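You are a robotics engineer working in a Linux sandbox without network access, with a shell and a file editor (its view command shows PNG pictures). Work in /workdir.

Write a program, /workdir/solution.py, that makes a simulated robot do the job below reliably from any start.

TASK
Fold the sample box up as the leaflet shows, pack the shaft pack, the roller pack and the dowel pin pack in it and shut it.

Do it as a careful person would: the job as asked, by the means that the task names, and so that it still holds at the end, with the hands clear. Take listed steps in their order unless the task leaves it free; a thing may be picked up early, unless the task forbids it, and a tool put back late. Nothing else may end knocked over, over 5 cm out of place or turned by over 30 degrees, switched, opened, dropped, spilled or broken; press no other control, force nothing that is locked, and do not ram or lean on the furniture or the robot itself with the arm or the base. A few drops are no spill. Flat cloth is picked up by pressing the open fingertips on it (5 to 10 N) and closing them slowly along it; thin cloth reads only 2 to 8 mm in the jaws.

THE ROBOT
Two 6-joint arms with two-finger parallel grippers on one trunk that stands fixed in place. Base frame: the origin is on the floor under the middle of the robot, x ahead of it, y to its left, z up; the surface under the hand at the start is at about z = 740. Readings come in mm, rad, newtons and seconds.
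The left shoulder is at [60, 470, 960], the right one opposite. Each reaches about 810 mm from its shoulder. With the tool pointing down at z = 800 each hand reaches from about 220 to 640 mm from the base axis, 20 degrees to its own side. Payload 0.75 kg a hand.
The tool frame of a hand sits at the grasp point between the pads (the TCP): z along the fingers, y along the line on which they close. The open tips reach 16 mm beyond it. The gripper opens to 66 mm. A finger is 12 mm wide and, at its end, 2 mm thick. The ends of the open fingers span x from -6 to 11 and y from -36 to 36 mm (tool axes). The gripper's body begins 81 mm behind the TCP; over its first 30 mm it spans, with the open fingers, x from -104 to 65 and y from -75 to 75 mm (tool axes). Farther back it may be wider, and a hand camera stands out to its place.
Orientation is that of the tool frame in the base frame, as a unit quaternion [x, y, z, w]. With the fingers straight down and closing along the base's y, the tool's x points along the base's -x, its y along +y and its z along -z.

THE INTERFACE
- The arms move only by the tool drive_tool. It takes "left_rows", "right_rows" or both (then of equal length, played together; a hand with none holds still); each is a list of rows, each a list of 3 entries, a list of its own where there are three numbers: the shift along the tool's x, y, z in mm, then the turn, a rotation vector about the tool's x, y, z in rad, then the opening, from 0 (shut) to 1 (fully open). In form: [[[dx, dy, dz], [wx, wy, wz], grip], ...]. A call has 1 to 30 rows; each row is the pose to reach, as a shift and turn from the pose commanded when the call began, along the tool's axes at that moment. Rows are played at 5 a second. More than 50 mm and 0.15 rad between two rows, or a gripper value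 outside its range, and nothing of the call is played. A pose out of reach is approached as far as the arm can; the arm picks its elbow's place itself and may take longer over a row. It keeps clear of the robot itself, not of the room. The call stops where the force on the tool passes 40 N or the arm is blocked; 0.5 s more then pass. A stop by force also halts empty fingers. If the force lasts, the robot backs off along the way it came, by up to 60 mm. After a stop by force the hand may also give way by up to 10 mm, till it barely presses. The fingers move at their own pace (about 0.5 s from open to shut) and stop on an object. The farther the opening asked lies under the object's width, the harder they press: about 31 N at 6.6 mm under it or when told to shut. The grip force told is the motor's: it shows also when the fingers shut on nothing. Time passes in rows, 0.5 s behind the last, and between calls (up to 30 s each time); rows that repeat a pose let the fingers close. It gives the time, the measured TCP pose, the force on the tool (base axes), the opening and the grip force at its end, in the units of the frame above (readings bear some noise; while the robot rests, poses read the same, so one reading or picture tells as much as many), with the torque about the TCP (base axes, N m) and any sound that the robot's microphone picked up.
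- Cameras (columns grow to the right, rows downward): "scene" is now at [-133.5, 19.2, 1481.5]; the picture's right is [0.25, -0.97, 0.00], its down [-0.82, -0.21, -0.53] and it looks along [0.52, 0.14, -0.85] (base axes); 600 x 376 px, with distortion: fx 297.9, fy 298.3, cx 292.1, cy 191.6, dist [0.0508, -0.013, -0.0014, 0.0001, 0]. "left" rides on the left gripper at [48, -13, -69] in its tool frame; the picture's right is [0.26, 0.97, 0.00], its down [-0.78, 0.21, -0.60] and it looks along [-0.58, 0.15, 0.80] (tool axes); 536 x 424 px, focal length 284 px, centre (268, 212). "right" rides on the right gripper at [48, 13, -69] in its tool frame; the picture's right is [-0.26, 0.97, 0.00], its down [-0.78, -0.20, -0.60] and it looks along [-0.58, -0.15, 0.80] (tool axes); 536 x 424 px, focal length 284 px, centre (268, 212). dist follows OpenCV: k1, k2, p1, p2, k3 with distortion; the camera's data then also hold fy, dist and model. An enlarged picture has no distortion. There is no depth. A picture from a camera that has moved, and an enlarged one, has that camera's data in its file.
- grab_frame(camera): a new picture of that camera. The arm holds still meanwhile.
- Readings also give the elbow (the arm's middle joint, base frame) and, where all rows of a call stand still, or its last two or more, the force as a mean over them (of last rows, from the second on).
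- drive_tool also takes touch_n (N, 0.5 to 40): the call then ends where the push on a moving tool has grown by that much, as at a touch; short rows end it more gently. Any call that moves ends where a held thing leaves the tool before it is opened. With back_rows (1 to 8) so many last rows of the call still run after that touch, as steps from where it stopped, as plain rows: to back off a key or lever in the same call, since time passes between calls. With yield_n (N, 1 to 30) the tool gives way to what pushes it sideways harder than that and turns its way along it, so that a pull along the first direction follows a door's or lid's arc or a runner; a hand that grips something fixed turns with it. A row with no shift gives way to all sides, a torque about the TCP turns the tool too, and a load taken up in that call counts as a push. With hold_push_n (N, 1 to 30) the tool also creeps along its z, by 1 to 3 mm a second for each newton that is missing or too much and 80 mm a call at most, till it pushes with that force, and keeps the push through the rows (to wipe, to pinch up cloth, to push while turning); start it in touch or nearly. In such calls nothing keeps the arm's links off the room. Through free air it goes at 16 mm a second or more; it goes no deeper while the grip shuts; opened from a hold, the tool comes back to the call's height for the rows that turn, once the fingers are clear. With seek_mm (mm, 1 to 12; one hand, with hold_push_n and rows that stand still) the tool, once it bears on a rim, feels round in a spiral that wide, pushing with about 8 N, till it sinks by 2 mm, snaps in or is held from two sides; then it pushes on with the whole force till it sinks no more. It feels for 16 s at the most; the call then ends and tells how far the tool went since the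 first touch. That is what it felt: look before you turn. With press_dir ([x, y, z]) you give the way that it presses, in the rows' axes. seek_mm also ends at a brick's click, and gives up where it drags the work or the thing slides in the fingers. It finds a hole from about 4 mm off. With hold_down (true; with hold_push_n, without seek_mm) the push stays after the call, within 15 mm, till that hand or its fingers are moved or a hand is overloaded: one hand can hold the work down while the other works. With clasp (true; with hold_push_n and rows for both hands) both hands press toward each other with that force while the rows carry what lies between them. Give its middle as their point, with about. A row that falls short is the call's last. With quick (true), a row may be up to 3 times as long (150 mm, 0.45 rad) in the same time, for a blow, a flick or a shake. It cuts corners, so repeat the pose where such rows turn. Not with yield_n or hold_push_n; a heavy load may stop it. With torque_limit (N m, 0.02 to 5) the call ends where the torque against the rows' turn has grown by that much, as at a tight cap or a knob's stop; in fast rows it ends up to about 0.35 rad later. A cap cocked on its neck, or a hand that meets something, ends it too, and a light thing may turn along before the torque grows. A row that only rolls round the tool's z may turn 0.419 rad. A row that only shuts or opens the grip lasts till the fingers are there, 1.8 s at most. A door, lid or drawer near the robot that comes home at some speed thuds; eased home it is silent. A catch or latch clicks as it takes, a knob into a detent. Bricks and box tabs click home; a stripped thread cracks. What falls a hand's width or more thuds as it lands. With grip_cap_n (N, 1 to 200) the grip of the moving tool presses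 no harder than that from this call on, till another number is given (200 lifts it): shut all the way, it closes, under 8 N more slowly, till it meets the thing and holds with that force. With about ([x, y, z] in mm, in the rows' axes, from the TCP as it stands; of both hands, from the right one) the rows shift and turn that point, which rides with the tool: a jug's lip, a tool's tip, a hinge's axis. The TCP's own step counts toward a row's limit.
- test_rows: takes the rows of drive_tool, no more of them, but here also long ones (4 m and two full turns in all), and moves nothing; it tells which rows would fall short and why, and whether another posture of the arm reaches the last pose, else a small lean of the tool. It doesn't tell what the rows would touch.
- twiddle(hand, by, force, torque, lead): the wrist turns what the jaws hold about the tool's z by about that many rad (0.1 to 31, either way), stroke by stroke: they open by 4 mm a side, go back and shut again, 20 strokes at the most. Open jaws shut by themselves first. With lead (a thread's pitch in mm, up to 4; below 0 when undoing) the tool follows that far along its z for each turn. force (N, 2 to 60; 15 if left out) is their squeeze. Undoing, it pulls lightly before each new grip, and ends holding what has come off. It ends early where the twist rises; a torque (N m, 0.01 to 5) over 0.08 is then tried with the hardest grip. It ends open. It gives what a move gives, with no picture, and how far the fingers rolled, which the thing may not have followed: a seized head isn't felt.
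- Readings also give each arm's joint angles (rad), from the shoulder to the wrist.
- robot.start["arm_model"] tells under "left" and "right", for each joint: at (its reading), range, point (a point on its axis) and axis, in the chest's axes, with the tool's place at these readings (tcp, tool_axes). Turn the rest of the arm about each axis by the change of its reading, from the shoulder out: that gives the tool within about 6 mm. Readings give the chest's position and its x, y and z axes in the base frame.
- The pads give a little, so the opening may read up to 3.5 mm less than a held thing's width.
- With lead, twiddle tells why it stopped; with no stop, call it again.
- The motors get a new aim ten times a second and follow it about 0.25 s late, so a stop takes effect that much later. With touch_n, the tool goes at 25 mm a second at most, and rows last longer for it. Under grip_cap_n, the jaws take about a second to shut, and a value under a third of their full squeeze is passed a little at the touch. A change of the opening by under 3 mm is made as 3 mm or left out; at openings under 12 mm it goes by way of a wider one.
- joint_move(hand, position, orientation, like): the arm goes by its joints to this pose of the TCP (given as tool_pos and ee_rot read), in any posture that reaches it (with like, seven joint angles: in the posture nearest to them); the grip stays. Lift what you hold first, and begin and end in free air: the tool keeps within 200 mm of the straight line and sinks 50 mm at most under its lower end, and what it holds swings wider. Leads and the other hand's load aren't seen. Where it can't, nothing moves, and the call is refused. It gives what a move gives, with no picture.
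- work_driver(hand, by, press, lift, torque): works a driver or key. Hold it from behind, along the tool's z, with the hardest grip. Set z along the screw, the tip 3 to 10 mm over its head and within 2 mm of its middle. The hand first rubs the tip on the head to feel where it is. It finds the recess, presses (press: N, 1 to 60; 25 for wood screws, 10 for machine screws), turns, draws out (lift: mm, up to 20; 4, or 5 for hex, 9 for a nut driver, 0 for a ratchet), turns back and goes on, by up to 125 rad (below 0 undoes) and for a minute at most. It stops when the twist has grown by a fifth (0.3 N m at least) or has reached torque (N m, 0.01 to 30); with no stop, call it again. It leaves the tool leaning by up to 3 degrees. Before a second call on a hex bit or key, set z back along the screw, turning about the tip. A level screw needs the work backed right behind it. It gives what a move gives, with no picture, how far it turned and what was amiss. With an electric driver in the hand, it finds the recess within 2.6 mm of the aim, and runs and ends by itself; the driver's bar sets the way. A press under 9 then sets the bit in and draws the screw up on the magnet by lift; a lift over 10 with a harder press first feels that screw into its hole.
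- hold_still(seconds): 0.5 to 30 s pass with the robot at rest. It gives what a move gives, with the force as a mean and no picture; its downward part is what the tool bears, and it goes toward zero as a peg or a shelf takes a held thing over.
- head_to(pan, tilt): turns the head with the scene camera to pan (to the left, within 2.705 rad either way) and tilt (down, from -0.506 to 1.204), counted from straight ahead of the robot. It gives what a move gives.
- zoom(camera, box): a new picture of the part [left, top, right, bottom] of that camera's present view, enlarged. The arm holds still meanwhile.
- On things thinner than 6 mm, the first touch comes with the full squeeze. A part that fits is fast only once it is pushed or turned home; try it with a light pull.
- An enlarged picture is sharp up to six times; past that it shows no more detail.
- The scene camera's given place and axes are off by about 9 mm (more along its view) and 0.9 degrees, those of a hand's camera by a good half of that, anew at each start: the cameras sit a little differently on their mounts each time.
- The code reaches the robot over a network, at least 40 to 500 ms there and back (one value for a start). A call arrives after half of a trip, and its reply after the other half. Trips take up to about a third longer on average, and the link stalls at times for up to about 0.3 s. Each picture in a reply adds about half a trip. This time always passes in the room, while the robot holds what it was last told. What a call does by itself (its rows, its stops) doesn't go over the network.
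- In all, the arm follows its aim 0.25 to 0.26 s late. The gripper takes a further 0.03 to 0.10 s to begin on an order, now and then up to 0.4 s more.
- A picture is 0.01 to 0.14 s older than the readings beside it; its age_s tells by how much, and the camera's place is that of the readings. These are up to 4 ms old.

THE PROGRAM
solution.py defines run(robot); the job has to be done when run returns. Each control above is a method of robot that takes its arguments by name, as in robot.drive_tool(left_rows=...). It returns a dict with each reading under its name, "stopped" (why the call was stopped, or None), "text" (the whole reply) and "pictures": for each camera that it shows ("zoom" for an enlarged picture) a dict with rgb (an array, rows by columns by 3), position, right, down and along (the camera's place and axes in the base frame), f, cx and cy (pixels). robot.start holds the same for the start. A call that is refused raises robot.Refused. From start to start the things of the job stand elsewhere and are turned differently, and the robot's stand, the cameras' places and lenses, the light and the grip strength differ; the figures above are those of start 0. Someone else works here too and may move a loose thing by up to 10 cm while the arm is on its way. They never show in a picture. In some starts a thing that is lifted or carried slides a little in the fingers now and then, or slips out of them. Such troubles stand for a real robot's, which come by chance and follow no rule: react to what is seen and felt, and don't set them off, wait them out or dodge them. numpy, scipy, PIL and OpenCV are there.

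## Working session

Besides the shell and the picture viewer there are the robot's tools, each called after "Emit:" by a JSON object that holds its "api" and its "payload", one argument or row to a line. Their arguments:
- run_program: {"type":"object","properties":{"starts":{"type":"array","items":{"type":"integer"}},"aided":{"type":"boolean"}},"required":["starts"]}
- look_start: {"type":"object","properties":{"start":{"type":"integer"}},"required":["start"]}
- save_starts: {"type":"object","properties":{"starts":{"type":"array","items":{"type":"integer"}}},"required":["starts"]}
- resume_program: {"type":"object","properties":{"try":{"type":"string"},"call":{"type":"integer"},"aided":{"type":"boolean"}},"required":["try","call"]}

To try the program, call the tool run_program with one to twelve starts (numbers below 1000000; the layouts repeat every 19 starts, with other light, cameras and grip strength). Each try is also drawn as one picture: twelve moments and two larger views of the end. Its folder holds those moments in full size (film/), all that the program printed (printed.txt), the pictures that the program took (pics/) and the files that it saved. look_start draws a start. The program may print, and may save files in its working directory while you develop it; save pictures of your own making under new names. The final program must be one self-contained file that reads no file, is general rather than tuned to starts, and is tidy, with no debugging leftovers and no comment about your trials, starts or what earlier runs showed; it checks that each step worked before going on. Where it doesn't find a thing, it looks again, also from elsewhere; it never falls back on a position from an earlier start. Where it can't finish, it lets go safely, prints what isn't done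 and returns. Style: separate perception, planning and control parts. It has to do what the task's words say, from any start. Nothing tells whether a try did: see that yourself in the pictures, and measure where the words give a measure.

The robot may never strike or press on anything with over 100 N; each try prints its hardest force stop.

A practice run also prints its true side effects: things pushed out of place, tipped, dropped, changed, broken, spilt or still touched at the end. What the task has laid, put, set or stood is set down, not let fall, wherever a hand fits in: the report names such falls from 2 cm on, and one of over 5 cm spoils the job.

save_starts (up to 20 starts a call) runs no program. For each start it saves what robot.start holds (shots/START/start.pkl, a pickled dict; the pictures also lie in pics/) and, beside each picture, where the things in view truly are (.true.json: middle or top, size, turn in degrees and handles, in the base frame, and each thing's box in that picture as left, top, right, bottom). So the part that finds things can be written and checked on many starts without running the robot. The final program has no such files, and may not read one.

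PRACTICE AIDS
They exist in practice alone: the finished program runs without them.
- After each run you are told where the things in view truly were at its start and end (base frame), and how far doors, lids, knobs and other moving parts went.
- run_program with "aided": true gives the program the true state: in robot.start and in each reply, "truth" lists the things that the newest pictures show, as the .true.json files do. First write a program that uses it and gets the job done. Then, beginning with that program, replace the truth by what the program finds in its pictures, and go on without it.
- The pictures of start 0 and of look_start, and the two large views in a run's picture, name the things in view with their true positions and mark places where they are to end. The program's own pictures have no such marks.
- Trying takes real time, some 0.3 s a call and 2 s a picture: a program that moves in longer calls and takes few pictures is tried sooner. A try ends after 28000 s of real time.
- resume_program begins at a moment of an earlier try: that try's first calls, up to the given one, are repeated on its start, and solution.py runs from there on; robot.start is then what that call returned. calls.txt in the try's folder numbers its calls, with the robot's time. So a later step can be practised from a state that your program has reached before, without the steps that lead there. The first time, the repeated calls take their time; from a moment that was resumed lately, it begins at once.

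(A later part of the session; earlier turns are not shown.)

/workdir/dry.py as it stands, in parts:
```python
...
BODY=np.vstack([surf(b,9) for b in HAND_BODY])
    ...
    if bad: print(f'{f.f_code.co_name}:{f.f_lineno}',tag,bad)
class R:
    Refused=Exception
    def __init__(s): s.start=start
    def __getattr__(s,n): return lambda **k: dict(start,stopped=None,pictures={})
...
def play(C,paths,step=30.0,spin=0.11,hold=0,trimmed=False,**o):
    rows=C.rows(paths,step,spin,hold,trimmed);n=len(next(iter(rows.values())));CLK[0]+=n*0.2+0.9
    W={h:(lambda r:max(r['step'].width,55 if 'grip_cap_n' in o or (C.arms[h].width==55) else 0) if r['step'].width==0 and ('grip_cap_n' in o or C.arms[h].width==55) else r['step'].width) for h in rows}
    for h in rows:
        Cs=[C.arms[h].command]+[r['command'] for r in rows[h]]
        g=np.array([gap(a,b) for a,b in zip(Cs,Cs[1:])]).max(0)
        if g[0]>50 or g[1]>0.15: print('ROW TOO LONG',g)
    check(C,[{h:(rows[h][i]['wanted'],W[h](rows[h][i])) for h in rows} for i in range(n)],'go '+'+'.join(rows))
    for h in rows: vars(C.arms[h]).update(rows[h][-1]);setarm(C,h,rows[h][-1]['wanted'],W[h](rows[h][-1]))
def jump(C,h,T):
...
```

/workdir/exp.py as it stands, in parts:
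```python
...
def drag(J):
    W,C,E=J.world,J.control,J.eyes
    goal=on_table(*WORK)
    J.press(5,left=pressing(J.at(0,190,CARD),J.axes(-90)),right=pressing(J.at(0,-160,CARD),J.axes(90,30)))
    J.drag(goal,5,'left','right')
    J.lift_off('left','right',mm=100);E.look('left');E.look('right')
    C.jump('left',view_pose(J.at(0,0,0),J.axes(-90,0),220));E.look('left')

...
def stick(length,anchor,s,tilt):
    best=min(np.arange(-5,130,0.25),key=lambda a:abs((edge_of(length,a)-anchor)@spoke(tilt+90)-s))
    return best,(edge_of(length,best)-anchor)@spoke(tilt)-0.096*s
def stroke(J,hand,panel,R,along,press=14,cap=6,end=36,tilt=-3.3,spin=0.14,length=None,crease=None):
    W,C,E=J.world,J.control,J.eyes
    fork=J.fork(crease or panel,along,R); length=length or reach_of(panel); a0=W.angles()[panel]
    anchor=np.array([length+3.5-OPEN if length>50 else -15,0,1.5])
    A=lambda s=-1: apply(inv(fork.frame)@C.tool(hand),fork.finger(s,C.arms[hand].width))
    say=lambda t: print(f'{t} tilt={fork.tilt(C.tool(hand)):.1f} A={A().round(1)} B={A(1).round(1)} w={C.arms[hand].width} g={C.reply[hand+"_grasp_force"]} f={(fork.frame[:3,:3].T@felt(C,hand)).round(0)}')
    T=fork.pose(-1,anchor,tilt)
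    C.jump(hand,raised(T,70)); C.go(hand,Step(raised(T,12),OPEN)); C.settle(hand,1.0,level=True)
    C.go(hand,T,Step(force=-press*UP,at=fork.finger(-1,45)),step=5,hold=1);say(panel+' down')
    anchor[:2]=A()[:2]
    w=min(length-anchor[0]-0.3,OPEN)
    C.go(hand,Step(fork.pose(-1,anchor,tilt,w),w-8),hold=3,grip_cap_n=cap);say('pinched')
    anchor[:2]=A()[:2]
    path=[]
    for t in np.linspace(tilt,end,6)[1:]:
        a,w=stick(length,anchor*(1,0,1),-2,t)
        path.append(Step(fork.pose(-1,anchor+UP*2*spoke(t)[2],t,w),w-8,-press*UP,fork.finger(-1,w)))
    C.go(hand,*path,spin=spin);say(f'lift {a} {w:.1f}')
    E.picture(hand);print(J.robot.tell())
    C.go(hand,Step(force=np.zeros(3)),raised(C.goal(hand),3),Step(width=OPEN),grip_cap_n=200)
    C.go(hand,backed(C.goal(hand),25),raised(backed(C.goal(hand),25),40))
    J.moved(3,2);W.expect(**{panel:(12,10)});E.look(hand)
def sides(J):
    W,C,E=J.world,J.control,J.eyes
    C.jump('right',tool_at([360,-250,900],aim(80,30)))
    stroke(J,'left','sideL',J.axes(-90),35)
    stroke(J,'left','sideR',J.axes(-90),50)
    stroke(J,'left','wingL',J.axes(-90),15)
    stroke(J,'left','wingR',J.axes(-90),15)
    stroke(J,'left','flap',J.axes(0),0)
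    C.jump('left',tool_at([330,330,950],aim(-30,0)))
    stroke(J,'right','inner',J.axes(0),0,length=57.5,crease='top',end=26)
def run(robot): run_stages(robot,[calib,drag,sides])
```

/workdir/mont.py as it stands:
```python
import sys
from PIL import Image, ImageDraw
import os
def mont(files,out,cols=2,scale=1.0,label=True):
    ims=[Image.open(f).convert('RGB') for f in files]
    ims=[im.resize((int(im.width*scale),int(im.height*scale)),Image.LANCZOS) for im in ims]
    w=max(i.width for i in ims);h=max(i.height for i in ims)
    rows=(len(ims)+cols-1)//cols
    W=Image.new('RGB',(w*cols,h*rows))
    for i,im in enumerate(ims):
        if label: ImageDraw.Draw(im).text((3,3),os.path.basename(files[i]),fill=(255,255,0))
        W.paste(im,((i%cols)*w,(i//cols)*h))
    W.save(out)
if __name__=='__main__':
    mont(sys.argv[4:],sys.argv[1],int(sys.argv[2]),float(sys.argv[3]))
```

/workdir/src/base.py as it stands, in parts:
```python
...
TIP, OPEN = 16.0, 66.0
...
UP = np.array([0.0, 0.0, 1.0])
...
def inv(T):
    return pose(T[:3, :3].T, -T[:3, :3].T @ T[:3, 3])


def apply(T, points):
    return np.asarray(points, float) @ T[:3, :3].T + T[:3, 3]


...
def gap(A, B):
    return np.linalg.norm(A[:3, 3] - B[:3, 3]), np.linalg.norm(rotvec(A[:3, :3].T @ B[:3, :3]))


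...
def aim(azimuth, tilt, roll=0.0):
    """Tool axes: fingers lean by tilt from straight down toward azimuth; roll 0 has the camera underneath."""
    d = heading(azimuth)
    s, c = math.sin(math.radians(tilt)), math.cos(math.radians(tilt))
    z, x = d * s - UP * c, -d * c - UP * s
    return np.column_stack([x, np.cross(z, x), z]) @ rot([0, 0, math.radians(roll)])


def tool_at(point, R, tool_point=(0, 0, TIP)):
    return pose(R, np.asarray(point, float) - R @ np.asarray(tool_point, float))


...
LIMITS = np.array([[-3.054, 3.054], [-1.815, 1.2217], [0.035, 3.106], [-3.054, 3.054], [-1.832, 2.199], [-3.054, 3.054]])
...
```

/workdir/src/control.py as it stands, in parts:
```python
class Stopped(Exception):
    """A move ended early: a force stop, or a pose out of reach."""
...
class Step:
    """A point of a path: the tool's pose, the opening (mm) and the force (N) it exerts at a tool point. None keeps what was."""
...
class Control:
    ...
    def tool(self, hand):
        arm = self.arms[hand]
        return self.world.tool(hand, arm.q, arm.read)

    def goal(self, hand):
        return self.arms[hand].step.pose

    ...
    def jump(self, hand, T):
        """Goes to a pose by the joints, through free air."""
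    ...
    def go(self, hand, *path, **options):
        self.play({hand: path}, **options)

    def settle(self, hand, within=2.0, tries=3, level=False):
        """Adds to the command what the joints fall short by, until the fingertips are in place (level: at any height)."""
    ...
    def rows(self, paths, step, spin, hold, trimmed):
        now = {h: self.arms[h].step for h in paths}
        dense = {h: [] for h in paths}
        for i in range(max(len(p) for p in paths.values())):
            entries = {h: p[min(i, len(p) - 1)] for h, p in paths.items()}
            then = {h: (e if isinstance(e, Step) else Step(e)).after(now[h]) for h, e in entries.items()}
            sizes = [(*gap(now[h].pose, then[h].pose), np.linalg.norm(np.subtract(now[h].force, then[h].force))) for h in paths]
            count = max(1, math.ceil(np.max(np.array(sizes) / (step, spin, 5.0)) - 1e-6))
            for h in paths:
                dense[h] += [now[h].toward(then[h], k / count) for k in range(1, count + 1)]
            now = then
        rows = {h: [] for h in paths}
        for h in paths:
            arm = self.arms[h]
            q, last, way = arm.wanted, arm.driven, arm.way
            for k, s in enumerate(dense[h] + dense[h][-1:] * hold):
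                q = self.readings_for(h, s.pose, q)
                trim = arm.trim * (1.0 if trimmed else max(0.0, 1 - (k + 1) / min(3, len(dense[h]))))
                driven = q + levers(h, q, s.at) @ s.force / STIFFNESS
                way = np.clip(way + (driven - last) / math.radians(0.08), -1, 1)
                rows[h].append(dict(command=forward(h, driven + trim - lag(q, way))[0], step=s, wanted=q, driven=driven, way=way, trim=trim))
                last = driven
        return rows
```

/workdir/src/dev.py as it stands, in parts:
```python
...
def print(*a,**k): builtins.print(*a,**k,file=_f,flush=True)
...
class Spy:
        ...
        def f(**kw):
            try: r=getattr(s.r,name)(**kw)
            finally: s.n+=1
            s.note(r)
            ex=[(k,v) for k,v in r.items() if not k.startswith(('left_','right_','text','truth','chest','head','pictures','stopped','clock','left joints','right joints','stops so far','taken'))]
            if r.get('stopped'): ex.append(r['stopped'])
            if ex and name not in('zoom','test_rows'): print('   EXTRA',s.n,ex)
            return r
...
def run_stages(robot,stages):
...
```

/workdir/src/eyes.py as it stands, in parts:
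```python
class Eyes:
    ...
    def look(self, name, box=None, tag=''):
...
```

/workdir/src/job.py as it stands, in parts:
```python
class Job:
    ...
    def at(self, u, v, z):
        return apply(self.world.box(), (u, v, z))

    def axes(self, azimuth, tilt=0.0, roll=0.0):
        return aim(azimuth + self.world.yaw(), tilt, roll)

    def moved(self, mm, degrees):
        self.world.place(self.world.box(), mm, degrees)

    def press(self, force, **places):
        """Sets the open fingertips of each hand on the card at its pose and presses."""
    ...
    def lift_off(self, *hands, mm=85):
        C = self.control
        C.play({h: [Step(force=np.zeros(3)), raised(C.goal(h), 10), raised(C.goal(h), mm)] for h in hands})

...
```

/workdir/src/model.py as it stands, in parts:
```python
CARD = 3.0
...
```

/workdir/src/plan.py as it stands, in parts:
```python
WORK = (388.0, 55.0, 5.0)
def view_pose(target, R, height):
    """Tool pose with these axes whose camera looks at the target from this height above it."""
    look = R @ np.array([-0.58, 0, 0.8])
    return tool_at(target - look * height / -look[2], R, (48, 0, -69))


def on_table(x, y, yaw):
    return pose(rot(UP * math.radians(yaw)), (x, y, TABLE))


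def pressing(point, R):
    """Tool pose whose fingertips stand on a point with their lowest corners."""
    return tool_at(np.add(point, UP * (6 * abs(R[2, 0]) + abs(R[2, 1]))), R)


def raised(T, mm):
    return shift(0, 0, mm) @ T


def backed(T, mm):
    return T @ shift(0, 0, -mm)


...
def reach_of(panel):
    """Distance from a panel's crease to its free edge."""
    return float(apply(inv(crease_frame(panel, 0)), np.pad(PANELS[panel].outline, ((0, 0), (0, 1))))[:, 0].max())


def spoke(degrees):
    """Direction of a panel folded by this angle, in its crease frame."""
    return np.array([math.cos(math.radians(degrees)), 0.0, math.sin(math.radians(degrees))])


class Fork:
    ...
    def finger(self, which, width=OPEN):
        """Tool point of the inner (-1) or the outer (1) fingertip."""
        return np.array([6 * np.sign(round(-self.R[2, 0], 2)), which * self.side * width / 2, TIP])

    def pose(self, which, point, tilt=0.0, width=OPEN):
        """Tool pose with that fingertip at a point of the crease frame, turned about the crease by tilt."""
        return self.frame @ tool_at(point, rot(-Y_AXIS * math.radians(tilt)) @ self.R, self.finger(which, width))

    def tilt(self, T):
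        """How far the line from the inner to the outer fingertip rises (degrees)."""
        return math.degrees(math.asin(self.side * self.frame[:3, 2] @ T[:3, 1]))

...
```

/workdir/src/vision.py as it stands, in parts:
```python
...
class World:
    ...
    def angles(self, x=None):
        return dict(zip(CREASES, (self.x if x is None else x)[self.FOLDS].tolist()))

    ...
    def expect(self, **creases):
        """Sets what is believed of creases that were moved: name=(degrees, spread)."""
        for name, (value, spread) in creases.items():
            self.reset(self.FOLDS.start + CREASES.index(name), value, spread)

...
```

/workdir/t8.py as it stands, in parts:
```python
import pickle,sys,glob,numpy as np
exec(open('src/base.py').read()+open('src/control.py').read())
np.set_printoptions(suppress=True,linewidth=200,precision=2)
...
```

Emit:
{"api": "resume_program", "payload": {
  "try": "runs/014_start10",
  "call": 41,
  "aided": true
}}

```text
start 10: the program ran to its end; ended at 58 s after 4 calls; force stops 0; side effects: none; picture: runs/022_start10/film.png
truly, at the start (base frame, mm): sample box middle [347.0, 102.0, 741.0], turned -10.0 degrees; shaft pack middle [576.0, -216.0, 752.0], turned 97.0 degrees; sample box inside top [348.0, 104.0, 743.0], turned -10.0 degrees; roller pack middle [481.0, -209.0, 754.0], turned 160.0 degrees; dowel pin pack middle [258.0, -245.0, 750.0], turned -124.0 degrees; sample box back wall middle [366.0, 209.0, 741.0], turned to -0.0 degrees (shut 90.0, open 0.0); sample box left side middle [226.0, 124.0, 741.0], turned to 0.0 degrees (shut 90.0, open 0.0); sample box front wall middle [328.0, -4.0, 741.0], turned to -0.0 degrees (shut 90.0, open 0.0); sample box right side middle [469.0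, 81.0, 741.0], turned to 0.0 degrees (shut 90.0, open 0.0); sample box left back ear middle [245.0, 229.0, 741.0], turned to 0.0 degrees (shut 90.0, open 0.0); sample box wall top middle [323.0, -34.0, 741.0], turned to -0.0 degrees (shut 90.0, open 0.0); sample box left front ear middle [207.0, 18.0, 741.0], turned to -0.0 degrees (shut 90.0, open 0.0); sample box right back ear middle [487.0, 187.0, 741.0], turned to 0.0 degrees (shut 90.0, open 0.0); sample box inner wall middle [318.0, -63.0, 741.0], turned to -0.0 degrees (shut 90.0, open 0.0); sample box right front ear middle [450.0, -25.0, 741.0], turned to -0.0 degrees (shut 90.0, open 0.0); sample box lid middle [384.0, 310.0, 741.0], turned to 0.0 degrees (shut 90.0, open 0.0)
truly, at the end (base frame, mm): sample box middle [385.0, 66.0, 742.0], turned 2.0 degrees; shaft pack middle [576.0, -216.0, 752.0], turned 97.0 degrees; sample box inside top [385.0, 68.0, 743.0], turned 2.0 degrees; roller pack middle [481.0, -209.0, 754.0], turned 160.0 degrees; dowel pin pack middle [258.0, -245.0, 750.0], turned -124.0 degrees; sample box left side middle [262.0, 61.0, 742.0], turned to 0.0 degrees (shut 90.0, open 0.0); sample box left back ear middle [258.0, 168.0, 742.0], turned to 0.0 degrees (shut 90.0, open 0.0); sample box back wall middle [381.0, 174.0, 741.0], turned to 0.0 degrees (shut 90.0, open 0.0); sample box left front ear middle [267.0, -47.0, 742.0], turned to 0.0 degrees (shut 90.0, open 0.0); sample box left lid wing middle [264.0, 276.0, 742.0], turned to 0.0 degrees (shut 90.0, open 0.0); sample box front wall middle [390.0, -42.0, 742.0], turned to -0.0 degrees (shut 90.0, open 0.0); sample box lid middle [377.0, 277.0, 741.0], turned to 0.0 degrees (shut 90.0, open 0.0); sample box wall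 top middle [391.0, -72.0, 742.0], turned to -0.0 degrees (shut 90.0, open 0.0); sample box inner wall middle [392.0, -101.0, 741.0], turned to 0.0 degrees (shut 90.0, open 0.0); sample box right side middle [508.0, 71.0, 742.0], turned to 0.0 degrees (shut 90.0, open 0.0); sample box right back ear middle [504.0, 179.0, 742.0], turned to 0.0 degrees (shut 90.0, open 0.0)
truly, parts that move: sample box back wall turns from 90 (shut) to 0 (open) degrees: -0 at the start, -0 to -0 on the way, 0 at the end; sample box left side turns from 90 (shut) to 0 (open) degrees: 0 at the start, 0 to 0 on the way, 0 at the end; sample box front wall turns from 90 (shut) to 0 (open) degrees: -0 at the start, -0 to -0 on the way, -0 at the end; sample box right side turns from 90 (shut) to 0 (open) degrees: 0 at the start, 0 to 0 on the way, 0 at the end; sample box left back ear turns from 90 (shut) to 0 (open) degrees: 0 at the start, 0 to 0 on the way, 0 at the end; sample box wall top turns from 90 (shut) to 0 (open) degrees: -0 at the start, -0 to -0 on the way, -0 at the end; sample box left front ear turns from 90 (shut) to 0 (open) degrees: -0 at the start, -0 to -0 on the way, 0 at the end; sample box right back ear turns from 90 (shut) to 0 (open) degrees: 0 at the start, 0 to 0 on the way, 0 at the end
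```

```bash
cd /workdir && cut -c1-190 runs/022_start10/log.txt | head -40
```

```text
   EXTRA 45 [('left hand out of reach, approached as far as the arm can', "row 6 (row 6: the arm would meet the robot's body; short by 6.0 mm and 0.017 rad)")]
Traceback (most recent call last):
  File "solution.py", line 939, in run_stages
    f(J); checkpoint(J,f.__name__)
    ~^^^
  File "solution.py", line 1001, in sides
    stroke(J,'left','sideL',J.axes(-90),35)
    ~~~~~~^^^^^^^^^^^^^^^^^^^^^^^^^^^^^^^^^
  File "solution.py", line 984, in stroke
    C.go(hand,T,Step(force=-press*UP,at=fork.finger(-1,45)),step=5,hold=1);say(panel+' down')
    ~~~~^^^^^^^^^^^^^^^^^^^^^^^^^^^^^^^^^^^^^^^^^^^^^^^^^^^^^^^^^^^^^^^^^^
  File "solution.py", line 584, in go
    self.play({hand: path}, **options)
    ~~~~~~~~~^^^^^^^^^^^^^^^^^^^^^^^^^
  File "solution.py", line 901, in g
    fn(self,*a,**k)
    ~~^^^^^^^^^^^^^
  File "solution.py", line 617, in play
    raise Stopped(trouble)
<run_path>.Stopped: row 6 (row 6: the arm would meet the robot's body; short by 6.0 mm and 0.017 rad)

#45 fail l t=57.8 tip=[-120.4   36.8    1.5] d=[0. 0. 0.] a=[0. 0. 0.] F=[ 3. -5. 14.] f=[ 0.5 -0.7 -2.6] w=65.5 g=0.1
#45 fail r t=57.8 tip=[ -35.7 -312.3  160. ] d=[-0.9 -0.4 -0.1] a=[-0.1  0.1  0.1] F=[ 9.  2. -2.] f=[ 1.6  1.1 -0.9] w=66.1 g=0.1
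```

```bash
cd /workdir && sed -i "/stroke(J,'left','sideL'/d; s/    stroke(J,'left','wingL',J.axes(-90),15)/    stroke(J,'left','earBR',J.axes(0),25,length=59.7)/" exp.py && python3 - <<'E'
s=open('/workdir/exp.py').read()
a="    stroke(J,'left','sideR',J.axes(-90),50)\n"; b="    stroke(J,'left','earBR',J.axes(0),25,length=59.7)\n"
s=s.replace(b,'').replace("    stroke(J,'left','flap'","    stroke(J,'left','wingL',J.axes(-90),15,press=8,cap=5)\n    stroke(J,'left','flap'")
s=s.replace("    stroke(J,'left','wingL',J.axes(-90),15,press=8,cap=5)\n","").replace("def run(","    C.jump('right',tool_at([360,-250,900],aim(80,30)))\n    stroke(J,'left','wingL',J.axes(-90),15,press=9,cap=5)\ndef run(")
open('/workdir/exp.py','w').write(s)
E
./mk exp.py && ./dr | awk '!s[$0]++' | tail -4; ./mk exp.py 14 drag
```

```text
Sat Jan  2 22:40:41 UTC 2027
stroke:984 go left {'margin': 4, 'fing-base': 0, 'fing-sideR': -1}
stroke:987 go left {'margin': 6, 'fing-base': 0, 'fing-sideR': 0}
== checkpoint sides call 0 t=0.0
sim s 141
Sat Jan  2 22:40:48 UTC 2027
resume runs/014_start10 call 41
```

Emit:
{"api": "resume_program", "payload": {
  "try": "runs/014_start10",
  "call": 41,
  "aided": true
}}

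```text
start 10: the program ran to its end; ended at 64 s after 9 calls; force stops 0; side effects: samples right side is still touched; picture: runs/023_start10/film.png
truly, at the start (base frame, mm): sample box middle [347.0, 102.0, 741.0], turned -10.0 degrees; shaft pack middle [576.0, -216.0, 752.0], turned 97.0 degrees; sample box inside top [348.0, 104.0, 743.0], turned -10.0 degrees; roller pack middle [481.0, -209.0, 754.0], turned 160.0 degrees; dowel pin pack middle [258.0, -245.0, 750.0], turned -124.0 degrees; sample box back wall middle [366.0, 209.0, 741.0], turned to -0.0 degrees (shut 90.0, open 0.0); sample box left side middle [226.0, 124.0, 741.0], turned to 0.0 degrees (shut 90.0, open 0.0); sample box front wall middle [328.0, -4.0, 741.0], turned to -0.0 degrees (shut 90.0, open 0.0); sample box right side middle [469.0, 81.0, 741.0], turned to 0.0 degrees (shut 90.0, open 0.0); sample box left back ear middle [245.0, 229.0, 741.0], turned to 0.0 degrees (shut 90.0, open 0.0); sample box wall top middle [323.0, -34.0, 741.0], turned to -0.0 degrees (shut 90.0, open 0.0); sample box left front ear middle [207.0, 18.0, 741.0], turned to -0.0 degrees (shut 90.0, open 0.0); sample box right back ear middle [487.0, 187.0, 741.0], turned to 0.0 degrees (shut 90.0, open 0.0); sample box inner wall middle [318.0, -63.0, 741.0], turned to -0.0 degrees (shut 90.0, open 0.0); sample box right front ear middle [450.0, -25.0, 741.0], turned to -0.0 degrees (shut 90.0, open 0.0); sample box lid middle [384.0, 310.0, 741.0], turned to 0.0 degrees (shut 90.0, open 0.0)
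truly, at the end (base frame, mm): sample box middle [389.0, 63.0, 742.0], turned 2.0 degrees; shaft pack middle [576.0, -216.0, 752.0], turned 97.0 degrees; sample box inside top [389.0, 65.0, 743.0], turned 2.0 degrees; roller pack middle [481.0, -209.0, 754.0], turned 160.0 degrees; dowel pin pack middle [258.0, -245.0, 750.0], turned -124.0 degrees; sample box right side middle [512.0, 68.0, 741.0], turned to -0.1 degrees (shut 90.0, open 0.0); sample box right back ear middle [508.0, 175.0, 742.0], turned to 0.9 degrees (shut 90.0, open 0.0); sample box back wall middle [385.0, 171.0, 741.0], turned to 0.0 degrees (shut 90.0, open 0.0); sample box right front ear middle [516.0, -40.0, 742.0], turned to 0.0 degrees (shut 90.0, open 0.0); sample box right lid wing middle [493.0, 282.0, 742.0], turned to 0.0 degrees (shut 90.0, open 0.0); leaflet middle [664.0, 210.0, 873.0], turned -92.0 degrees; sample box lid middle [381.0, 274.0, 741.0], turned to -0.0 degrees (shut 90.0, open 0.0); sample box front wall middle [393.0, -45.0, 742.0], turned to 0.0 degrees (shut 90.0, open 0.0); sample box wall top middle [394.0, -75.0, 742.0], turned to -0.0 degrees (shut 90.0, open 0.0); sample box inner wall middle [395.0, -104.0, 742.0], turned to 0.0 degrees (shut 90.0, open 0.0); sample box left side middle [266.0, 58.0, 742.0], turned to 0.0 degrees (shut 90.0, open 0.0)
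truly, parts that move: sample box back wall turns from 90 (shut) to 0 (open) degrees: -0 at the start, -0 to -0 on the way, 0 at the end; sample box left side turns from 90 (shut) to 0 (open) degrees: 0 at the start, 0 to 0 on the way, 0 at the end; sample box front wall turns from 90 (shut) to 0 (open) degrees: -0 at the start, -0 to -0 on the way, 0 at the end; sample box right side turns from 90 (shut) to 0 (open) degrees: 0 at the start, -0.1 to 0 on the way, -0.1 at the end; sample box left back ear turns from 90 (shut) to 0 (open) degrees: 0 at the start, 0 to 0 on the way, 0 at the end; sample box wall top turns from 90 (shut) to 0 (open) degrees: -0 at the start, -0 to -0 on the way, -0 at the end; sample box left front ear turns from 90 (shut) to 0 (open) degrees: -0 at the start, -0 to -0 on the way, 0 at the end; sample box right back ear turns from 90 (shut) to 0 (open) degrees: 0 at the start, 0 to 0.9 on the way, 0.9 at the end
```

```bash
cd /workdir && cut -c1-190 runs/023_start10/log.txt | head -34
```

```text
sideR down tilt=-2.7 A=[-7.6 -1.4  5. ] B=[57.6 -0.7  1.9] w=65.2 g=0.0 f=[ -2.   2. -13.]
pinched tilt=-2.3 A=[ 2.7 -0.6  4.1] B=[56.1 -0.4  2. ] w=53.4 g=2.0 f=[ -4.   3. -14.]
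Traceback (most recent call last):
  File "solution.py", line 939, in run_stages
    f(J); checkpoint(J,f.__name__)
    ~^^^
  File "solution.py", line 1001, in sides
    stroke(J,'left','sideR',J.axes(-90),50)
    ~~~~~~^^^^^^^^^^^^^^^^^^^^^^^^^^^^^^^^^
  File "solution.py", line 993, in stroke
    C.go(hand,*path,spin=spin);say(f'lift {a} {w:.1f}')
    ~~~~^^^^^^^^^^^^^^^^^^^^^^
  File "solution.py", line 584, in go
    self.play({hand: path}, **options)
    ~~~~~~~~~^^^^^^^^^^^^^^^^^^^^^^^^^
  File "solution.py", line 901, in g
    fn(self,*a,**k)
    ~~^^^^^^^^^^^^^
  File "solution.py", line 610, in play
    self.take(self.robot.drive_tool(**arguments, **options))
              ~~~~~~~~~~~~~~~~~~~~~^^^^^^^^^^^^^^^^^^^^^^^^
  File "solution.py", line 878, in f
    try: r=getattr(s.r,name)(**kw)
           ~~~~~~~~~~~~~~~~~^^^^^^
Refused: row 1 steps farther than a row can; nothing moved

#50 fail l t=63.2 tip=[125.9  49.5   4.5] d=[6.9 0.9 3.3] a=[-0.4 -1.1  0.3] F=[-1.  3. 18.] f=[ -3.9   2.7 -13.9] w=53.4 g=2.0
#50 fail r t=63.2 tip=[ -35.6 -312.2  159.8] d=[-0.8 -0.3 -0.3] a=[-0.2  0.1  0.2] F=[ 8.  3. -1.] f=[ 1.6  1.1 -0.9] w=66.1 g=0.0
```

```bash
cd /workdir && python3 - <<'E'
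s=open('src/control.py').read()
old=s[s.index("        rows = {h: [] for h in paths}\n        for h in paths:\n            arm = self.arms[h]"):]
new=old.replace("        return rows\n","""        for h in paths:
            commands = [self.arms[h].command] + [row["command"] for row in rows[h]]
            if (np.array([gap(a, b) for a, b in zip(commands, commands[1:])]) > (48.0, 0.147)).any():
                if spin < 0.02:
                    raise Stopped(f"the {h} wrist would have to swing round")
                return self.rows(paths, step * 0.75, spin * 0.75, hold, trimmed)
        return rows
""")
s=s.replace(old,new)
open('src/control.py','w').write(s)
s=open('dry.py').read()
s=s.replace("    for h in rows: vars(C.arms[h]).update(rows[h][-1]);","""    for h in rows:
        m=min(min((q-LIMITS[:,0]).min(),(LIMITS[:,1]-q).min()) for q in [r['driven'] for r in rows[h]])
        b=min(body_gap(r['command']) for r in rows[h])
        if m<0.04 or b<8: f=sys._getframe(2); print(f'{f.f_code.co_name}:{f.f_lineno} DRIVEN',h,round(m*100),'body',round(b))
    for h in rows: vars(C.arms[h]).update(rows[h][-1]);""")
s=s.replace("class R:","""def body_gap(T):
    p=apply(T,BODY); p=p[p[:,2]<880]
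    return p[:,0].min()-178 if len(p) else 99
class R:""")
open('dry.py','w').write(s)
s=open('exp.py').read()
s=s[:s.index('def sides(J)')].replace("goal=on_table(*WORK)","goal=on_table(335,40,3)")+'''def sides(J):
    W,C,E=J.world,J.control,J.eyes
    C.jump('right',tool_at([360,-250,900],aim(80,30)))
    stroke(J,'left','sideR',J.axes(-90),35)
    stroke(J,'left','wingR',J.axes(-90),15)
    stroke(J,'left','flap',J.axes(0),0)
    C.jump('left',tool_at([330,330,950],aim(-30,0)))
    stroke(J,'right','inner',J.axes(0),0,length=57.5,crease='top',end=30)
def drag2(J):
    W,C,E=J.world,J.control,J.eyes
    J.press(5,left=pressing(J.at(0,190,CARD),J.axes(-90)),right=pressing(J.at(0,-50,CARD),J.axes(90,40)))
    J.drag(on_table(415,40,0),5,'left','right')
    J.lift_off('left','right',mm=100);E.look('right');C.jump('right',tool_at([360,-250,900],aim(80,30)))
    C.jump('left',view_pose(J.at(0,0,0),J.axes(-90,0),220));E.look('left')
def sides2(J):
    stroke(J,'left','sideL',J.axes(-90),35)
    stroke(J,'left','wingL',J.axes(-90),15)
def run(robot): run_stages(robot,[calib,drag,sides,drag2,sides2])
'''
open('exp.py','w').write(s)
E
./mk exp.py && ./dr | awk '!s[$0]++' | tail -14; ./mk exp.py 14 calib
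```

```text
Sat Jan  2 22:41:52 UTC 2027
== checkpoint calib call 0 t=0.0
== checkpoint drag call 0 t=0.0
== checkpoint sides call 0 t=0.0
== checkpoint drag2 call 0 t=0.0
== checkpoint sides2 call 0 t=0.0
sim s 173
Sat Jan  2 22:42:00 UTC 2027
resume runs/014_start10 call 27
```

Emit:
{"api": "resume_program", "payload": {
  "try": "runs/014_start10",
  "call": 27,
  "aided": true
}}

```text
start 10: the program ran to its end; ended at 157 s after 93 calls; force stops 0; side effects: none; picture: runs/024_start10/film.png
truly, at the start (base frame, mm): sample box middle [347.0, 102.0, 741.0], turned -10.0 degrees; shaft pack middle [576.0, -216.0, 752.0], turned 97.0 degrees; sample box inside top [348.0, 104.0, 743.0], turned -10.0 degrees; roller pack middle [481.0, -209.0, 754.0], turned 160.0 degrees; dowel pin pack middle [258.0, -245.0, 750.0], turned -124.0 degrees; sample box back wall middle [366.0, 209.0, 741.0], turned to -0.0 degrees (shut 90.0, open 0.0); sample box left side middle [226.0, 124.0, 741.0], turned to 0.0 degrees (shut 90.0, open 0.0); sample box front wall middle [328.0, -4.0, 741.0], turned to -0.0 degrees (shut 90.0, open 0.0); sample box right side middle [469.0, 81.0, 741.0], turned to 0.0 degrees (shut 90.0, open 0.0); sample box left back ear middle [245.0, 229.0, 741.0], turned to 0.0 degrees (shut 90.0, open 0.0); sample box wall top middle [323.0, -34.0, 741.0], turned to -0.0 degrees (shut 90.0, open 0.0); sample box left front ear middle [207.0, 18.0, 741.0], turned to -0.0 degrees (shut 90.0, open 0.0); sample box right back ear middle [487.0, 187.0, 741.0], turned to 0.0 degrees (shut 90.0, open 0.0); sample box inner wall middle [318.0, -63.0, 741.0], turned to -0.0 degrees (shut 90.0, open 0.0); sample box right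 front ear middle [450.0, -25.0, 741.0], turned to -0.0 degrees (shut 90.0, open 0.0); sample box lid middle [384.0, 310.0, 741.0], turned to 0.0 degrees (shut 90.0, open 0.0)
truly, at the end (base frame, mm): sample box middle [407.0, 46.0, 742.0], turned -2.0 degrees; shaft pack middle [576.0, -216.0, 752.0], turned 97.0 degrees; sample box inside top [407.0, 47.0, 743.0], turned -2.0 degrees; roller pack middle [481.0, -209.0, 754.0], turned 160.0 degrees; dowel pin pack middle [258.0, -245.0, 750.0], turned -124.0 degrees; sample box left side middle [284.0, 50.0, 742.0], turned to 0.0 degrees (shut 90.0, open 0.0); sample box left back ear middle [288.0, 157.0, 742.0], turned to 0.6 degrees (shut 90.0, open 0.0); sample box left front ear middle [281.0, -58.0, 742.0], turned to 0.1 degrees (shut 90.0, open 0.0); sample box back wall middle [411.0, 154.0, 741.0], turned to -0.0 degrees (shut 90.0, open 0.0); sample box front wall middle [404.0, -63.0, 742.0], turned to 0.0 degrees (shut 90.0, open 0.0); sample box wall top middle [403.0, -92.0, 742.0], turned to 0.0 degrees (shut 90.0, open 0.0); sample box inner wall middle [402.0, -122.0, 742.0], turned to 0.0 degrees (shut 90.0, open 0.0); sample box left lid wing middle [302.0, 264.0, 742.0], turned to 0.0 degrees (shut 90.0, open 0.0); sample box right side middle [530.0, 42.0, 744.0], turned to 6.2 degrees (shut 90.0, open 0.0); sample box lid middle [414.0, 257.0, 741.0], turned to 0.0 degrees (shut 90.0, open 0.0); sample box right back ear middle [534.0, 149.0, 744.0], turned to 0.1 degrees (shut 90.0, open 0.0)
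truly, parts that move: sample box back wall turns from 90 (shut) to 0 (open) degrees: -0 at the start, -0 to 0.2 on the way, -0 at the end; sample box left side turns from 90 (shut) to 0 (open) degrees: 0 at the start, -0.1 to 0.1 on the way, 0 at the end; sample box front wall turns from 90 (shut) to 0 (open) degrees: -0 at the start, -0 to -0 on the way, 0 at the end; sample box right side turns from 90 (shut) to 0 (open) degrees: 0 at the start, 0 to 7.3 on the way, 6.2 at the end; sample box left back ear turns from 90 (shut) to 0 (open) degrees: 0 at the start, 0 to 0.6 on the way, 0.6 at the end; sample box wall top turns from 90 (shut) to 0 (open) degrees: -0 at the start, -0 to -0 on the way, 0 at the end; sample box left front ear turns from 90 (shut) to 0 (open) degrees: -0 at the start, -0 to 0.1 on the way, 0.1 at the end; sample box right back ear turns from 90 (shut) to 0 (open) degrees: 0 at the start, 0 to 0.1 on the way, 0.1 at the end
```

```bash
cd /workdir && grep -v "^#" runs/024_start10/log.txt | cut -c1-170 | head -50
```

```text
  #37  left s=0.73 n=125 z=5 [339.2  52. ] -1.3  | T [342.0, 54.0, 742.0] -1.0 0 
  #38  right s=0.72 n=171 z=0 [339.3  52.3] -1.3  | T [342.0, 54.0, 742.0] -1.0 0 
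  #40  left s=0.83 n=178 z=1 [339.4  52. ] -1.3  | T [342.0, 54.0, 742.0] -1.0 0 
== checkpoint drag call 40 t=50.1
sideR down tilt=-2.8 A=[-9.2 -1.   2.2] B=[56.8 -1.3 -1. ] w=66.1 g=0.1 f=[-4.  4. -9.]
pinched tilt=-2.8 A=[-5.3  0.2  1.8] B=[52.3  0.2 -1. ] w=57.7 g=2.9 f=[ -3.   3. -10.]
lift 40.25 56.6 tilt=35.5 A=[-5.4  2.1  2.5] B=[32.6  1.8 29.6] w=46.7 g=0.0 f=[ -0.   0. -10.]
[340.0, 56.0, 741.0] 0.0 0 sideR=7
  #53  left s=0.85 n=80 z=1 [337.8  52.4] -0.5 sideR=8 | T [338.0, 56.0, 742.0] 0.0 0 sideR=7
wingR down tilt=-2.7 A=[-14.2  -1.9   5.2] B=[51.2 -1.4  2.1] w=65.5 g=0.0 f=[ -2.   2. -14.]
pinched tilt=-2.4 A=[-5.7  0.4  4.1] B=[45.3  0.3  2. ] w=51.0 g=1.5 f=[-4.  4. -9.]
lift 41.25 48.5 tilt=35.3 A=[-5.2  2.2  2.9] B=[28.4  2.7 26.7] w=41.2 g=0.0 f=[  0.  -0. -10.]
[329.0, 62.0, 741.0] -2.0 0 sideR=6
  #65  left s=0.87 n=76 z=18 [327.7  56.4] -2.5 sideR=8 wingR=12~10 | T [326.0, 62.0, 742.0] -3.0 0 sideR=6
flap down tilt=-3.4 A=[-14.4   1.4   2.7] B=[51.   1.3 -1.2] w=65.5 g=0.0 f=[ -0.  -1. -17.]
pinched tilt=-3.0 A=[-3.5  0.6  1.8] B=[51.   0.8 -1. ] w=54.5 g=4.3 f=[ -4.  -1. -15.]
lift 39.5 47.1 tilt=35.4 A=[-2.5  1.4  3. ] B=[30.3  1.6 26.3] w=40.3 g=0.0 f=[ 1.  2. -5.]
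[325.0, 63.0, 742.0] -2.0 0 flap=1
  #74  left s=0.96 n=44 z=3 [327.4  58.2] -2.5 flap=2 sideR=8 | T [326.0, 60.0, 742.0] -3.0 0 flap=1
inner down tilt=-3.2 A=[-3.2 -1.6  2. ] B=[61.7 -1.3 -1.6] w=65.0 g=0.1 f=[ -2.   1. -16.]
pinched tilt=-2.5 A=[ 3.6 -1.5  1.1] B=[61.5 -1.3 -1.5] w=58.0 g=4.9 f=[ -5.   3. -18.]
lift 29.0 53.8 tilt=29.5 A=[ 6.1 -3.   2. ] B=[45.8 -3.2 24.4] w=45.5 g=0.0 f=[ 5. -3. -4.]
[324.0, 56.0, 742.0] -3.0 0 sideR=6 flap=1
  #84  right s=0.88 n=53 z=5 [323.7  54.1] -3.2 inner=3 flap=2 sideR=7 | T [324.0, 55.0, 742.0] -3.0 0 sideR=6 flap=1
== checkpoint sides call 84 t=109.4
  #94  right s=0.90 n=140 z=5 [400.  44.] -2.6 inner=3 flap=2 sideR=7 | T [401.0, 47.0, 742.0] -2.0 0 flap=1 sideR=6
  #97  left s=0.83 n=183 z=2 [400.7  43.4] -2.5 inner=2 flap=2 sideR=7 wingR=1 | T [401.0, 47.0, 742.0] -2.0 0 sideR=6 flap=1
== checkpoint drag2 call 97 t=128.2
sideL down tilt=-3.2 A=[-8.5  1.3  2.8] B=[56.4  1.2 -0.9] w=65.0 g=0.1 f=[ -0.   0. -15.]
pinched tilt=-2.8 A=[-1.9  1.1  1.9] B=[56.  1. -1.] w=58.0 g=4.0 f=[ -3.   3. -17.]
lift 38.0 53.9 tilt=35.7 A=[-1.8  0.6  3.5] B=[36.6  0.3 31.1] w=47.3 g=0.0 f=[ 4. -4. -8.]
[400.0, 47.0, 741.0] -2.0 0 sideR=6
  #109  left s=0.87 n=107 z=1 [400.3  42.5] -2.8 inner=1 flap=2 sideR=7 wingR=1 | T [401.0, 47.0, 742.0] -2.0 0 sideR=6
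wingL down tilt=-3.3 A=[-14.9   1.8   5.9] B=[50.2  2.2  2.1] w=65.2 g=0.1 f=[ -0.   0. -16.]
pinched tilt=-2.2 A=[-2.1  2.7  4.1] B=[50.1  2.3  2.1] w=52.2 g=1.9 f=[ -6.   7. -22.]
lift 38.5 45.7 tilt=35.8 A=[-0.   2.8  3.5] B=[30.6  2.4 25.5] w=37.7 g=0.1 f=[ 4. -5. -7.]
[401.0, 47.0, 741.0] -2.0 0 earBL=1 sideR=6
  #120  left s=0.88 n=95 z=4 [405.6  41.3] -2.4 inner=1 flap=2 sideR=7 wingR=1 wingL=12~10 | T [407.0, 46.0, 742.0] -2.0 0 earBL=1 sideR=6
== checkpoint sides2 call 120 t=156.9
```

```bash
cd /workdir && python3 - <<'E'
s=open('exp.py').read()
a=s.index('def stroke(');b=s.index('def drag2(')
s=s[:a]+'''def stroke(J,hand,panel,R,along,press=22,cap=7,end=36,dip=-2.9,spin=0.14,length=None,crease=None,quick=False):
    W,C,E=J.world,J.control,J.eyes
    fork=J.fork(crease or panel,along,R); length=length or reach_of(panel); a0=W.angles()[panel]
    anchor=np.array([max(length+3.5-OPEN,-15),0,1.5]);tilt=-1.0
    A=lambda s=-1: apply(inv(fork.frame)@C.tool(hand),fork.finger(s,C.arms[hand].width))
    say=lambda t: print(f'{t} t={fork.tilt(C.tool(hand)):.1f} A={A().round(1)} B={A(1).round(1)} w={C.arms[hand].width} g={C.reply[hand+"_grasp_force"]}')
    T=fork.pose(-1,anchor,tilt)
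    C.jump(hand,raised(T,70)); C.go(hand,Step(raised(T,12),OPEN)); C.settle(hand,1.0,level=True)
    C.go(hand,T,Step(force=-press*UP,at=fork.finger(-1,64)),step=5,hold=1)
    anchor[:2]=A()[:2];print(panel,cap,quick,anchor)
    w=min(length-anchor[0]-0.3,OPEN)
    C.go(hand,Step(fork.pose(-1,anchor,tilt,w),w-8),hold=3,grip_cap_n=cap);say('pinched')
    anchor[:2]=A()[:2];w=C.arms[hand].width
    C.go(hand,Step(fork.pose(-1,anchor,dip,w)),hold=0);say('dipped')
    path=[]
    for t in np.linspace(dip,end,3 if quick else 6)[1:]:
        a,w=stick(length,anchor*(1,0,1),-2,t)
        path.append(Step(fork.pose(-1,anchor+UP*2*spoke(t)[2],t,w),w-8,-press*UP,fork.finger(-1,w)))
    C.go(hand,*path,spin=spin);say(f'lift {a} {w:.1f}')
    C.go(hand,Step(force=np.zeros(3)),raised(C.goal(hand),3),Step(width=OPEN),backed(C.goal(hand),25),raised(backed(C.goal(hand),25),40),grip_cap_n=200)
    J.moved(3,2);W.expect(**{panel:(8,8)});E.look(hand)
def tries(J,hand,panel,*a,**k):
    for cap in (7,9,5):
        stroke(J,hand,panel,*a,cap=cap,**k)
        if J.world.angles()[panel]>5: break
def sides(J):
    W,C,E=J.world,J.control,J.eyes
    C.jump('right',tool_at([360,-250,900],aim(80,30)))
    tries(J,'left','sideR',J.axes(-90),35)
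    tries(J,'left','wingR',J.axes(-90),225)
    tries(J,'left','flap',J.axes(0),0)
'''+s[b:]
s=s.replace("stroke(J,'left','sideL',J.axes(-90),35)","tries(J,'left','sideL',J.axes(-90),35)").replace("stroke(J,'left','wingL',J.axes(-90),15)","tries(J,'left','wingL',J.axes(-90),225)").replace('on_table(415,40,0)','on_table(425,40,0)')
open('exp.py','w').write(s)
E
./mk exp.py && ./dr | awk '!s[$0]++' | tail -14; ./mk exp.py 24 drag
```

```text
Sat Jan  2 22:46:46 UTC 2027
== checkpoint calib call 0 t=0.0
== checkpoint drag call 0 t=0.0
== checkpoint sides call 0 t=0.0
== checkpoint drag2 call 0 t=0.0
== checkpoint sides2 call 0 t=0.0
sim s 166
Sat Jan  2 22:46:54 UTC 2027
resume runs/024_start10 call 40
```

Emit:
{"api": "resume_program", "payload": {
  "try": "runs/024_start10",
  "call": 40,
  "aided": true
}}

```text
start 10: the program ran to its end; ended at 169 s after 75 calls; force stops 0; side effects: none; picture: runs/025_start10/film.png
truly, at the start (base frame, mm): sample box middle [347.0, 102.0, 741.0], turned -10.0 degrees; shaft pack middle [576.0, -216.0, 752.0], turned 97.0 degrees; sample box inside top [348.0, 104.0, 743.0], turned -10.0 degrees; roller pack middle [481.0, -209.0, 754.0], turned 160.0 degrees; dowel pin pack middle [258.0, -245.0, 750.0], turned -124.0 degrees; sample box back wall middle [366.0, 209.0, 741.0], turned to -0.0 degrees (shut 90.0, open 0.0); sample box left side middle [226.0, 124.0, 741.0], turned to 0.0 degrees (shut 90.0, open 0.0); sample box front wall middle [328.0, -4.0, 741.0], turned to -0.0 degrees (shut 90.0, open 0.0); sample box right side middle [469.0, 81.0, 741.0], turned to 0.0 degrees (shut 90.0, open 0.0); sample box left back ear middle [245.0, 229.0, 741.0], turned to 0.0 degrees (shut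 90.0, open 0.0); sample box wall top middle [323.0, -34.0, 741.0], turned to -0.0 degrees (shut 90.0, open 0.0); sample box left front ear middle [207.0, 18.0, 741.0], turned to -0.0 degrees (shut 90.0, open 0.0); sample box right back ear middle [487.0, 187.0, 741.0], turned to 0.0 degrees (shut 90.0, open 0.0); sample box inner wall middle [318.0, -63.0, 741.0], turned to -0.0 degrees (shut 90.0, open 0.0); sample box right front ear middle [450.0, -25.0, 741.0], turned to -0.0 degrees (shut 90.0, open 0.0); sample box lid middle [384.0, 310.0, 741.0], turned to 0.0 degrees (shut 90.0, open 0.0)
truly, at the end (base frame, mm): sample box middle [417.0, 46.0, 742.0], turned -3.0 degrees; shaft pack middle [576.0, -216.0, 752.0], turned 97.0 degrees; sample box inside top [417.0, 48.0, 743.0], turned -3.0 degrees; roller pack middle [481.0, -209.0, 754.0], turned 160.0 degrees; dowel pin pack middle [258.0, -245.0, 750.0], turned -124.0 degrees; sample box left lid wing middle [316.0, 266.0, 749.0], turned to 20.2 degrees (shut 90.0, open 0.0); sample box lid middle [427.0, 257.0, 741.0], turned to 0.0 degrees (shut 90.0, open 0.0); sample box lid flap middle [432.0, 355.0, 749.0], turned to 19.1 degrees (shut 90.0, open 0.0); sample box left back ear middle [301.0, 160.0, 749.0], turned to 0.0 degrees (shut 90.0, open 0.0); sample box back wall middle [422.0, 155.0, 742.0], turned to -0.0 degrees (shut 90.0, open 0.0); sample box right lid wing middle [538.0, 256.0, 749.0], turned to 21.0 degrees (shut 90.0, open 0.0); sample box inner wall middle [409.0, -121.0, 742.0], turned to 0.0 degrees (shut 90.0, open 0.0); sample box left side middle [295.0, 52.0, 749.0], turned to 17.3 degrees (shut 90.0, open 0.0); sample box wall top middle [411.0, -92.0, 742.0], turned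 to -0.0 degrees (shut 90.0, open 0.0); sample box right back ear middle [544.0, 148.0, 750.0], turned to 0.0 degrees (shut 90.0, open 0.0); sample box front wall middle [412.0, -62.0, 742.0], turned to 0.0 degrees (shut 90.0, open 0.0)
truly, parts that move: sample box back wall turns from 90 (shut) to 0 (open) degrees: -0 at the start, -0.1 to -0 on the way, -0 at the end; sample box left side turns from 90 (shut) to 0 (open) degrees: 0 at the start, 0 to 43.5 on the way, 17.3 at the end; sample box front wall turns from 90 (shut) to 0 (open) degrees: -0 at the start, -0 to -0 on the way, 0 at the end; sample box right side turns from 90 (shut) to 0 (open) degrees: 0 at the start, 0 to 42.4 on the way, 18.2 at the end; sample box left back ear turns from 90 (shut) to 0 (open) degrees: 0 at the start, 0 to 0 on the way, 0 at the end; sample box wall top turns from 90 (shut) to 0 (open) degrees: -0 at the start, -0 to -0 on the way, -0 at the end; sample box left front ear turns from 90 (shut) to 0 (open) degrees: -0 at the start, -0 to -0 on the way, 0 at the end; sample box right back ear turns from 90 (shut) to 0 (open) degrees: 0 at the start, 0 to 0 on the way, 0 at the end
```

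```bash
cd /workdir && grep -v "^#" runs/025_start10/log.txt | sed 's/left s=.*| T//' | cut -c1-130 | head -70
```

```text
sideR 7 False [-8.05  0.49  1.5 ]
pinched t=-0.7 A=[-8.6  0.6  1.7] B=[53.2  0.9  0.9] w=61.8 g=6.0
dipped t=-2.7 A=[-7.3  0.7  2. ] B=[53.3  1.  -0.9] w=60.6 g=5.4
lift 42.25 59.1 t=35.8 A=[-7.   4.4  3.1] B=[37.3  4.1 34.9] w=54.5 g=5.6
  #51   [336.0, 56.0, 742.0] 0.0 0 sideR=18
wingR 7 False [-15.1    0.77   1.5 ]
pinched t=-0.6 A=[-15.3   0.8   1.8] B=[42.7  1.   1.2] w=58.0 g=6.1
dipped t=-2.6 A=[-15.4   0.4   1.6] B=[42.8  0.8 -1.1] w=58.3 g=6.1
lift 48.5 55.7 t=35.8 A=[-15.9   1.1   3. ] B=[27.   1.9 33.8] w=52.8 g=6.4
  #59   [333.0, 56.0, 742.0] 1.0 0 wingR=21 sideR=18
flap 7 False [-13.84   0.55   1.5 ]
pinched t=-1.1 A=[-13.    1.1   1.5] B=[45.3  1.9  0.4] w=58.3 g=5.9
dipped t=-2.9 A=[-11.    1.8   1.4] B=[44.9  1.7 -1.4] w=56.0 g=1.8
lift 46.75 54.3 t=35.8 A=[-9.1  1.8  2.7] B=[31.3  2.  31.9] w=49.9 g=4.7
  #70   [333.0, 51.0, 742.0] 1.0 0 flap=19 wingR=21
== checkpoint sides call 70 t=100.0
  #81  right s=0.87 n=138 z=4 [412.3  43.7] -1.9 flap=20 sideR=18 wingR=23 | T [414.0, 46.0, 742.0] -2.0 0 wingR=21 flap=19 sideR=
  #84   [414.0, 46.0, 742.0] -2.0 0 wingR=21 sideR=18 flap=19
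== checkpoint drag2 call 84 t=119.6
sideL 7 False [-8.38  0.71  1.5 ]
pinched t=-1.0 A=[-8.3  0.6  1.9] B=[52.3 -0.1  0.9] w=60.6 g=6.1
dipped t=-2.8 A=[-6.5  0.1  2. ] B=[52.6 -0.  -0.9] w=59.2 g=2.5
lift 42.0 58.9 t=36.3 A=[-6.3 -0.6  3.1] B=[38.3 -1.  35.9] w=55.4 g=7.0
  #95   [419.0, 46.0, 742.0] -2.0 0 sideL=17 sideR=18
wingL 7 False [-12.75  -1.45   1.5 ]
pinched t=-1.1 A=[-11.9  -1.7   1.7] B=[44.6 -2.3  0.7] w=56.5 g=5.6
dipped t=-2.9 A=[-11.9  -1.7   1.8] B=[44.5 -2.3 -1.1] w=56.5 g=6.7
lift 46.0 53.2 t=35.8 A=[-8.3 -3.2  2.7] B=[27.  -3.3 28.1] w=43.5 g=0.1
  #104   [417.0, 47.0, 742.0] -2.0 0 flap=19 wingR=21 sideL=17
wingL 9 False [-14.72  -0.24   1.5 ]
pinched t=-1.2 A=[-12.6  -0.7   1.7] B=[45.4 -1.6  0.5] w=58.0 g=7.9
dipped t=-2.9 A=[-10.4  -1.3   1.8] B=[45.6 -1.8 -1.1] w=56.0 g=8.4
lift 46.5 53.7 t=36.1 A=[-9.1 -1.8  2.9] B=[31.7 -2.2 32.7] w=50.5 g=6.4
  #115   [417.0, 46.0, 742.0] -3.0 0 wingL=20 flap=19 wingR=21 sideL=17
== checkpoint sides2 call 115 t=168.9
```

```bash
cd /workdir && cp exp.py exp_lift.py
python3 - <<'E'
import json,numpy as np
for s in range(19):
    t={x['name']:x for x in json.load(open(f'shots/{s}/pics/000_scene.true.json'))['things']}
    l=t.get('leaflet'); b=t['sample box']
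    if s==0: print(l)
    c=np.array(l['centre'][:2]);a=np.radians(l['yaw']);e=np.array([np.cos(a),np.sin(a)]);n=np.array([-e[1],e[0]]);n*=np.sign(n[0])
    p=[(c-n*96+k*e*210).round().astype(int).tolist() for k in(-1,1)]
    print(s,b['centre'][:2],b['yaw'],'foot',p,[(np.array(t[k]['centre'][:2]).astype(int).tolist(),int(t[k]['yaw'])) if k in t else None for k in('shaft pack','roller pack','dowel pin pack')])
E
```

```text
NoneTraceback (most recent call last):
  File "<stdin>", line 6, in <module>
TypeError: 'NoneType' object is not subscriptable
```

```bash
cd /workdir && python3 mont.py m.png 3 0.85 shots/{5,3,18,16,8,17}/pics/000_scene.png
```

```text
(no output)
```

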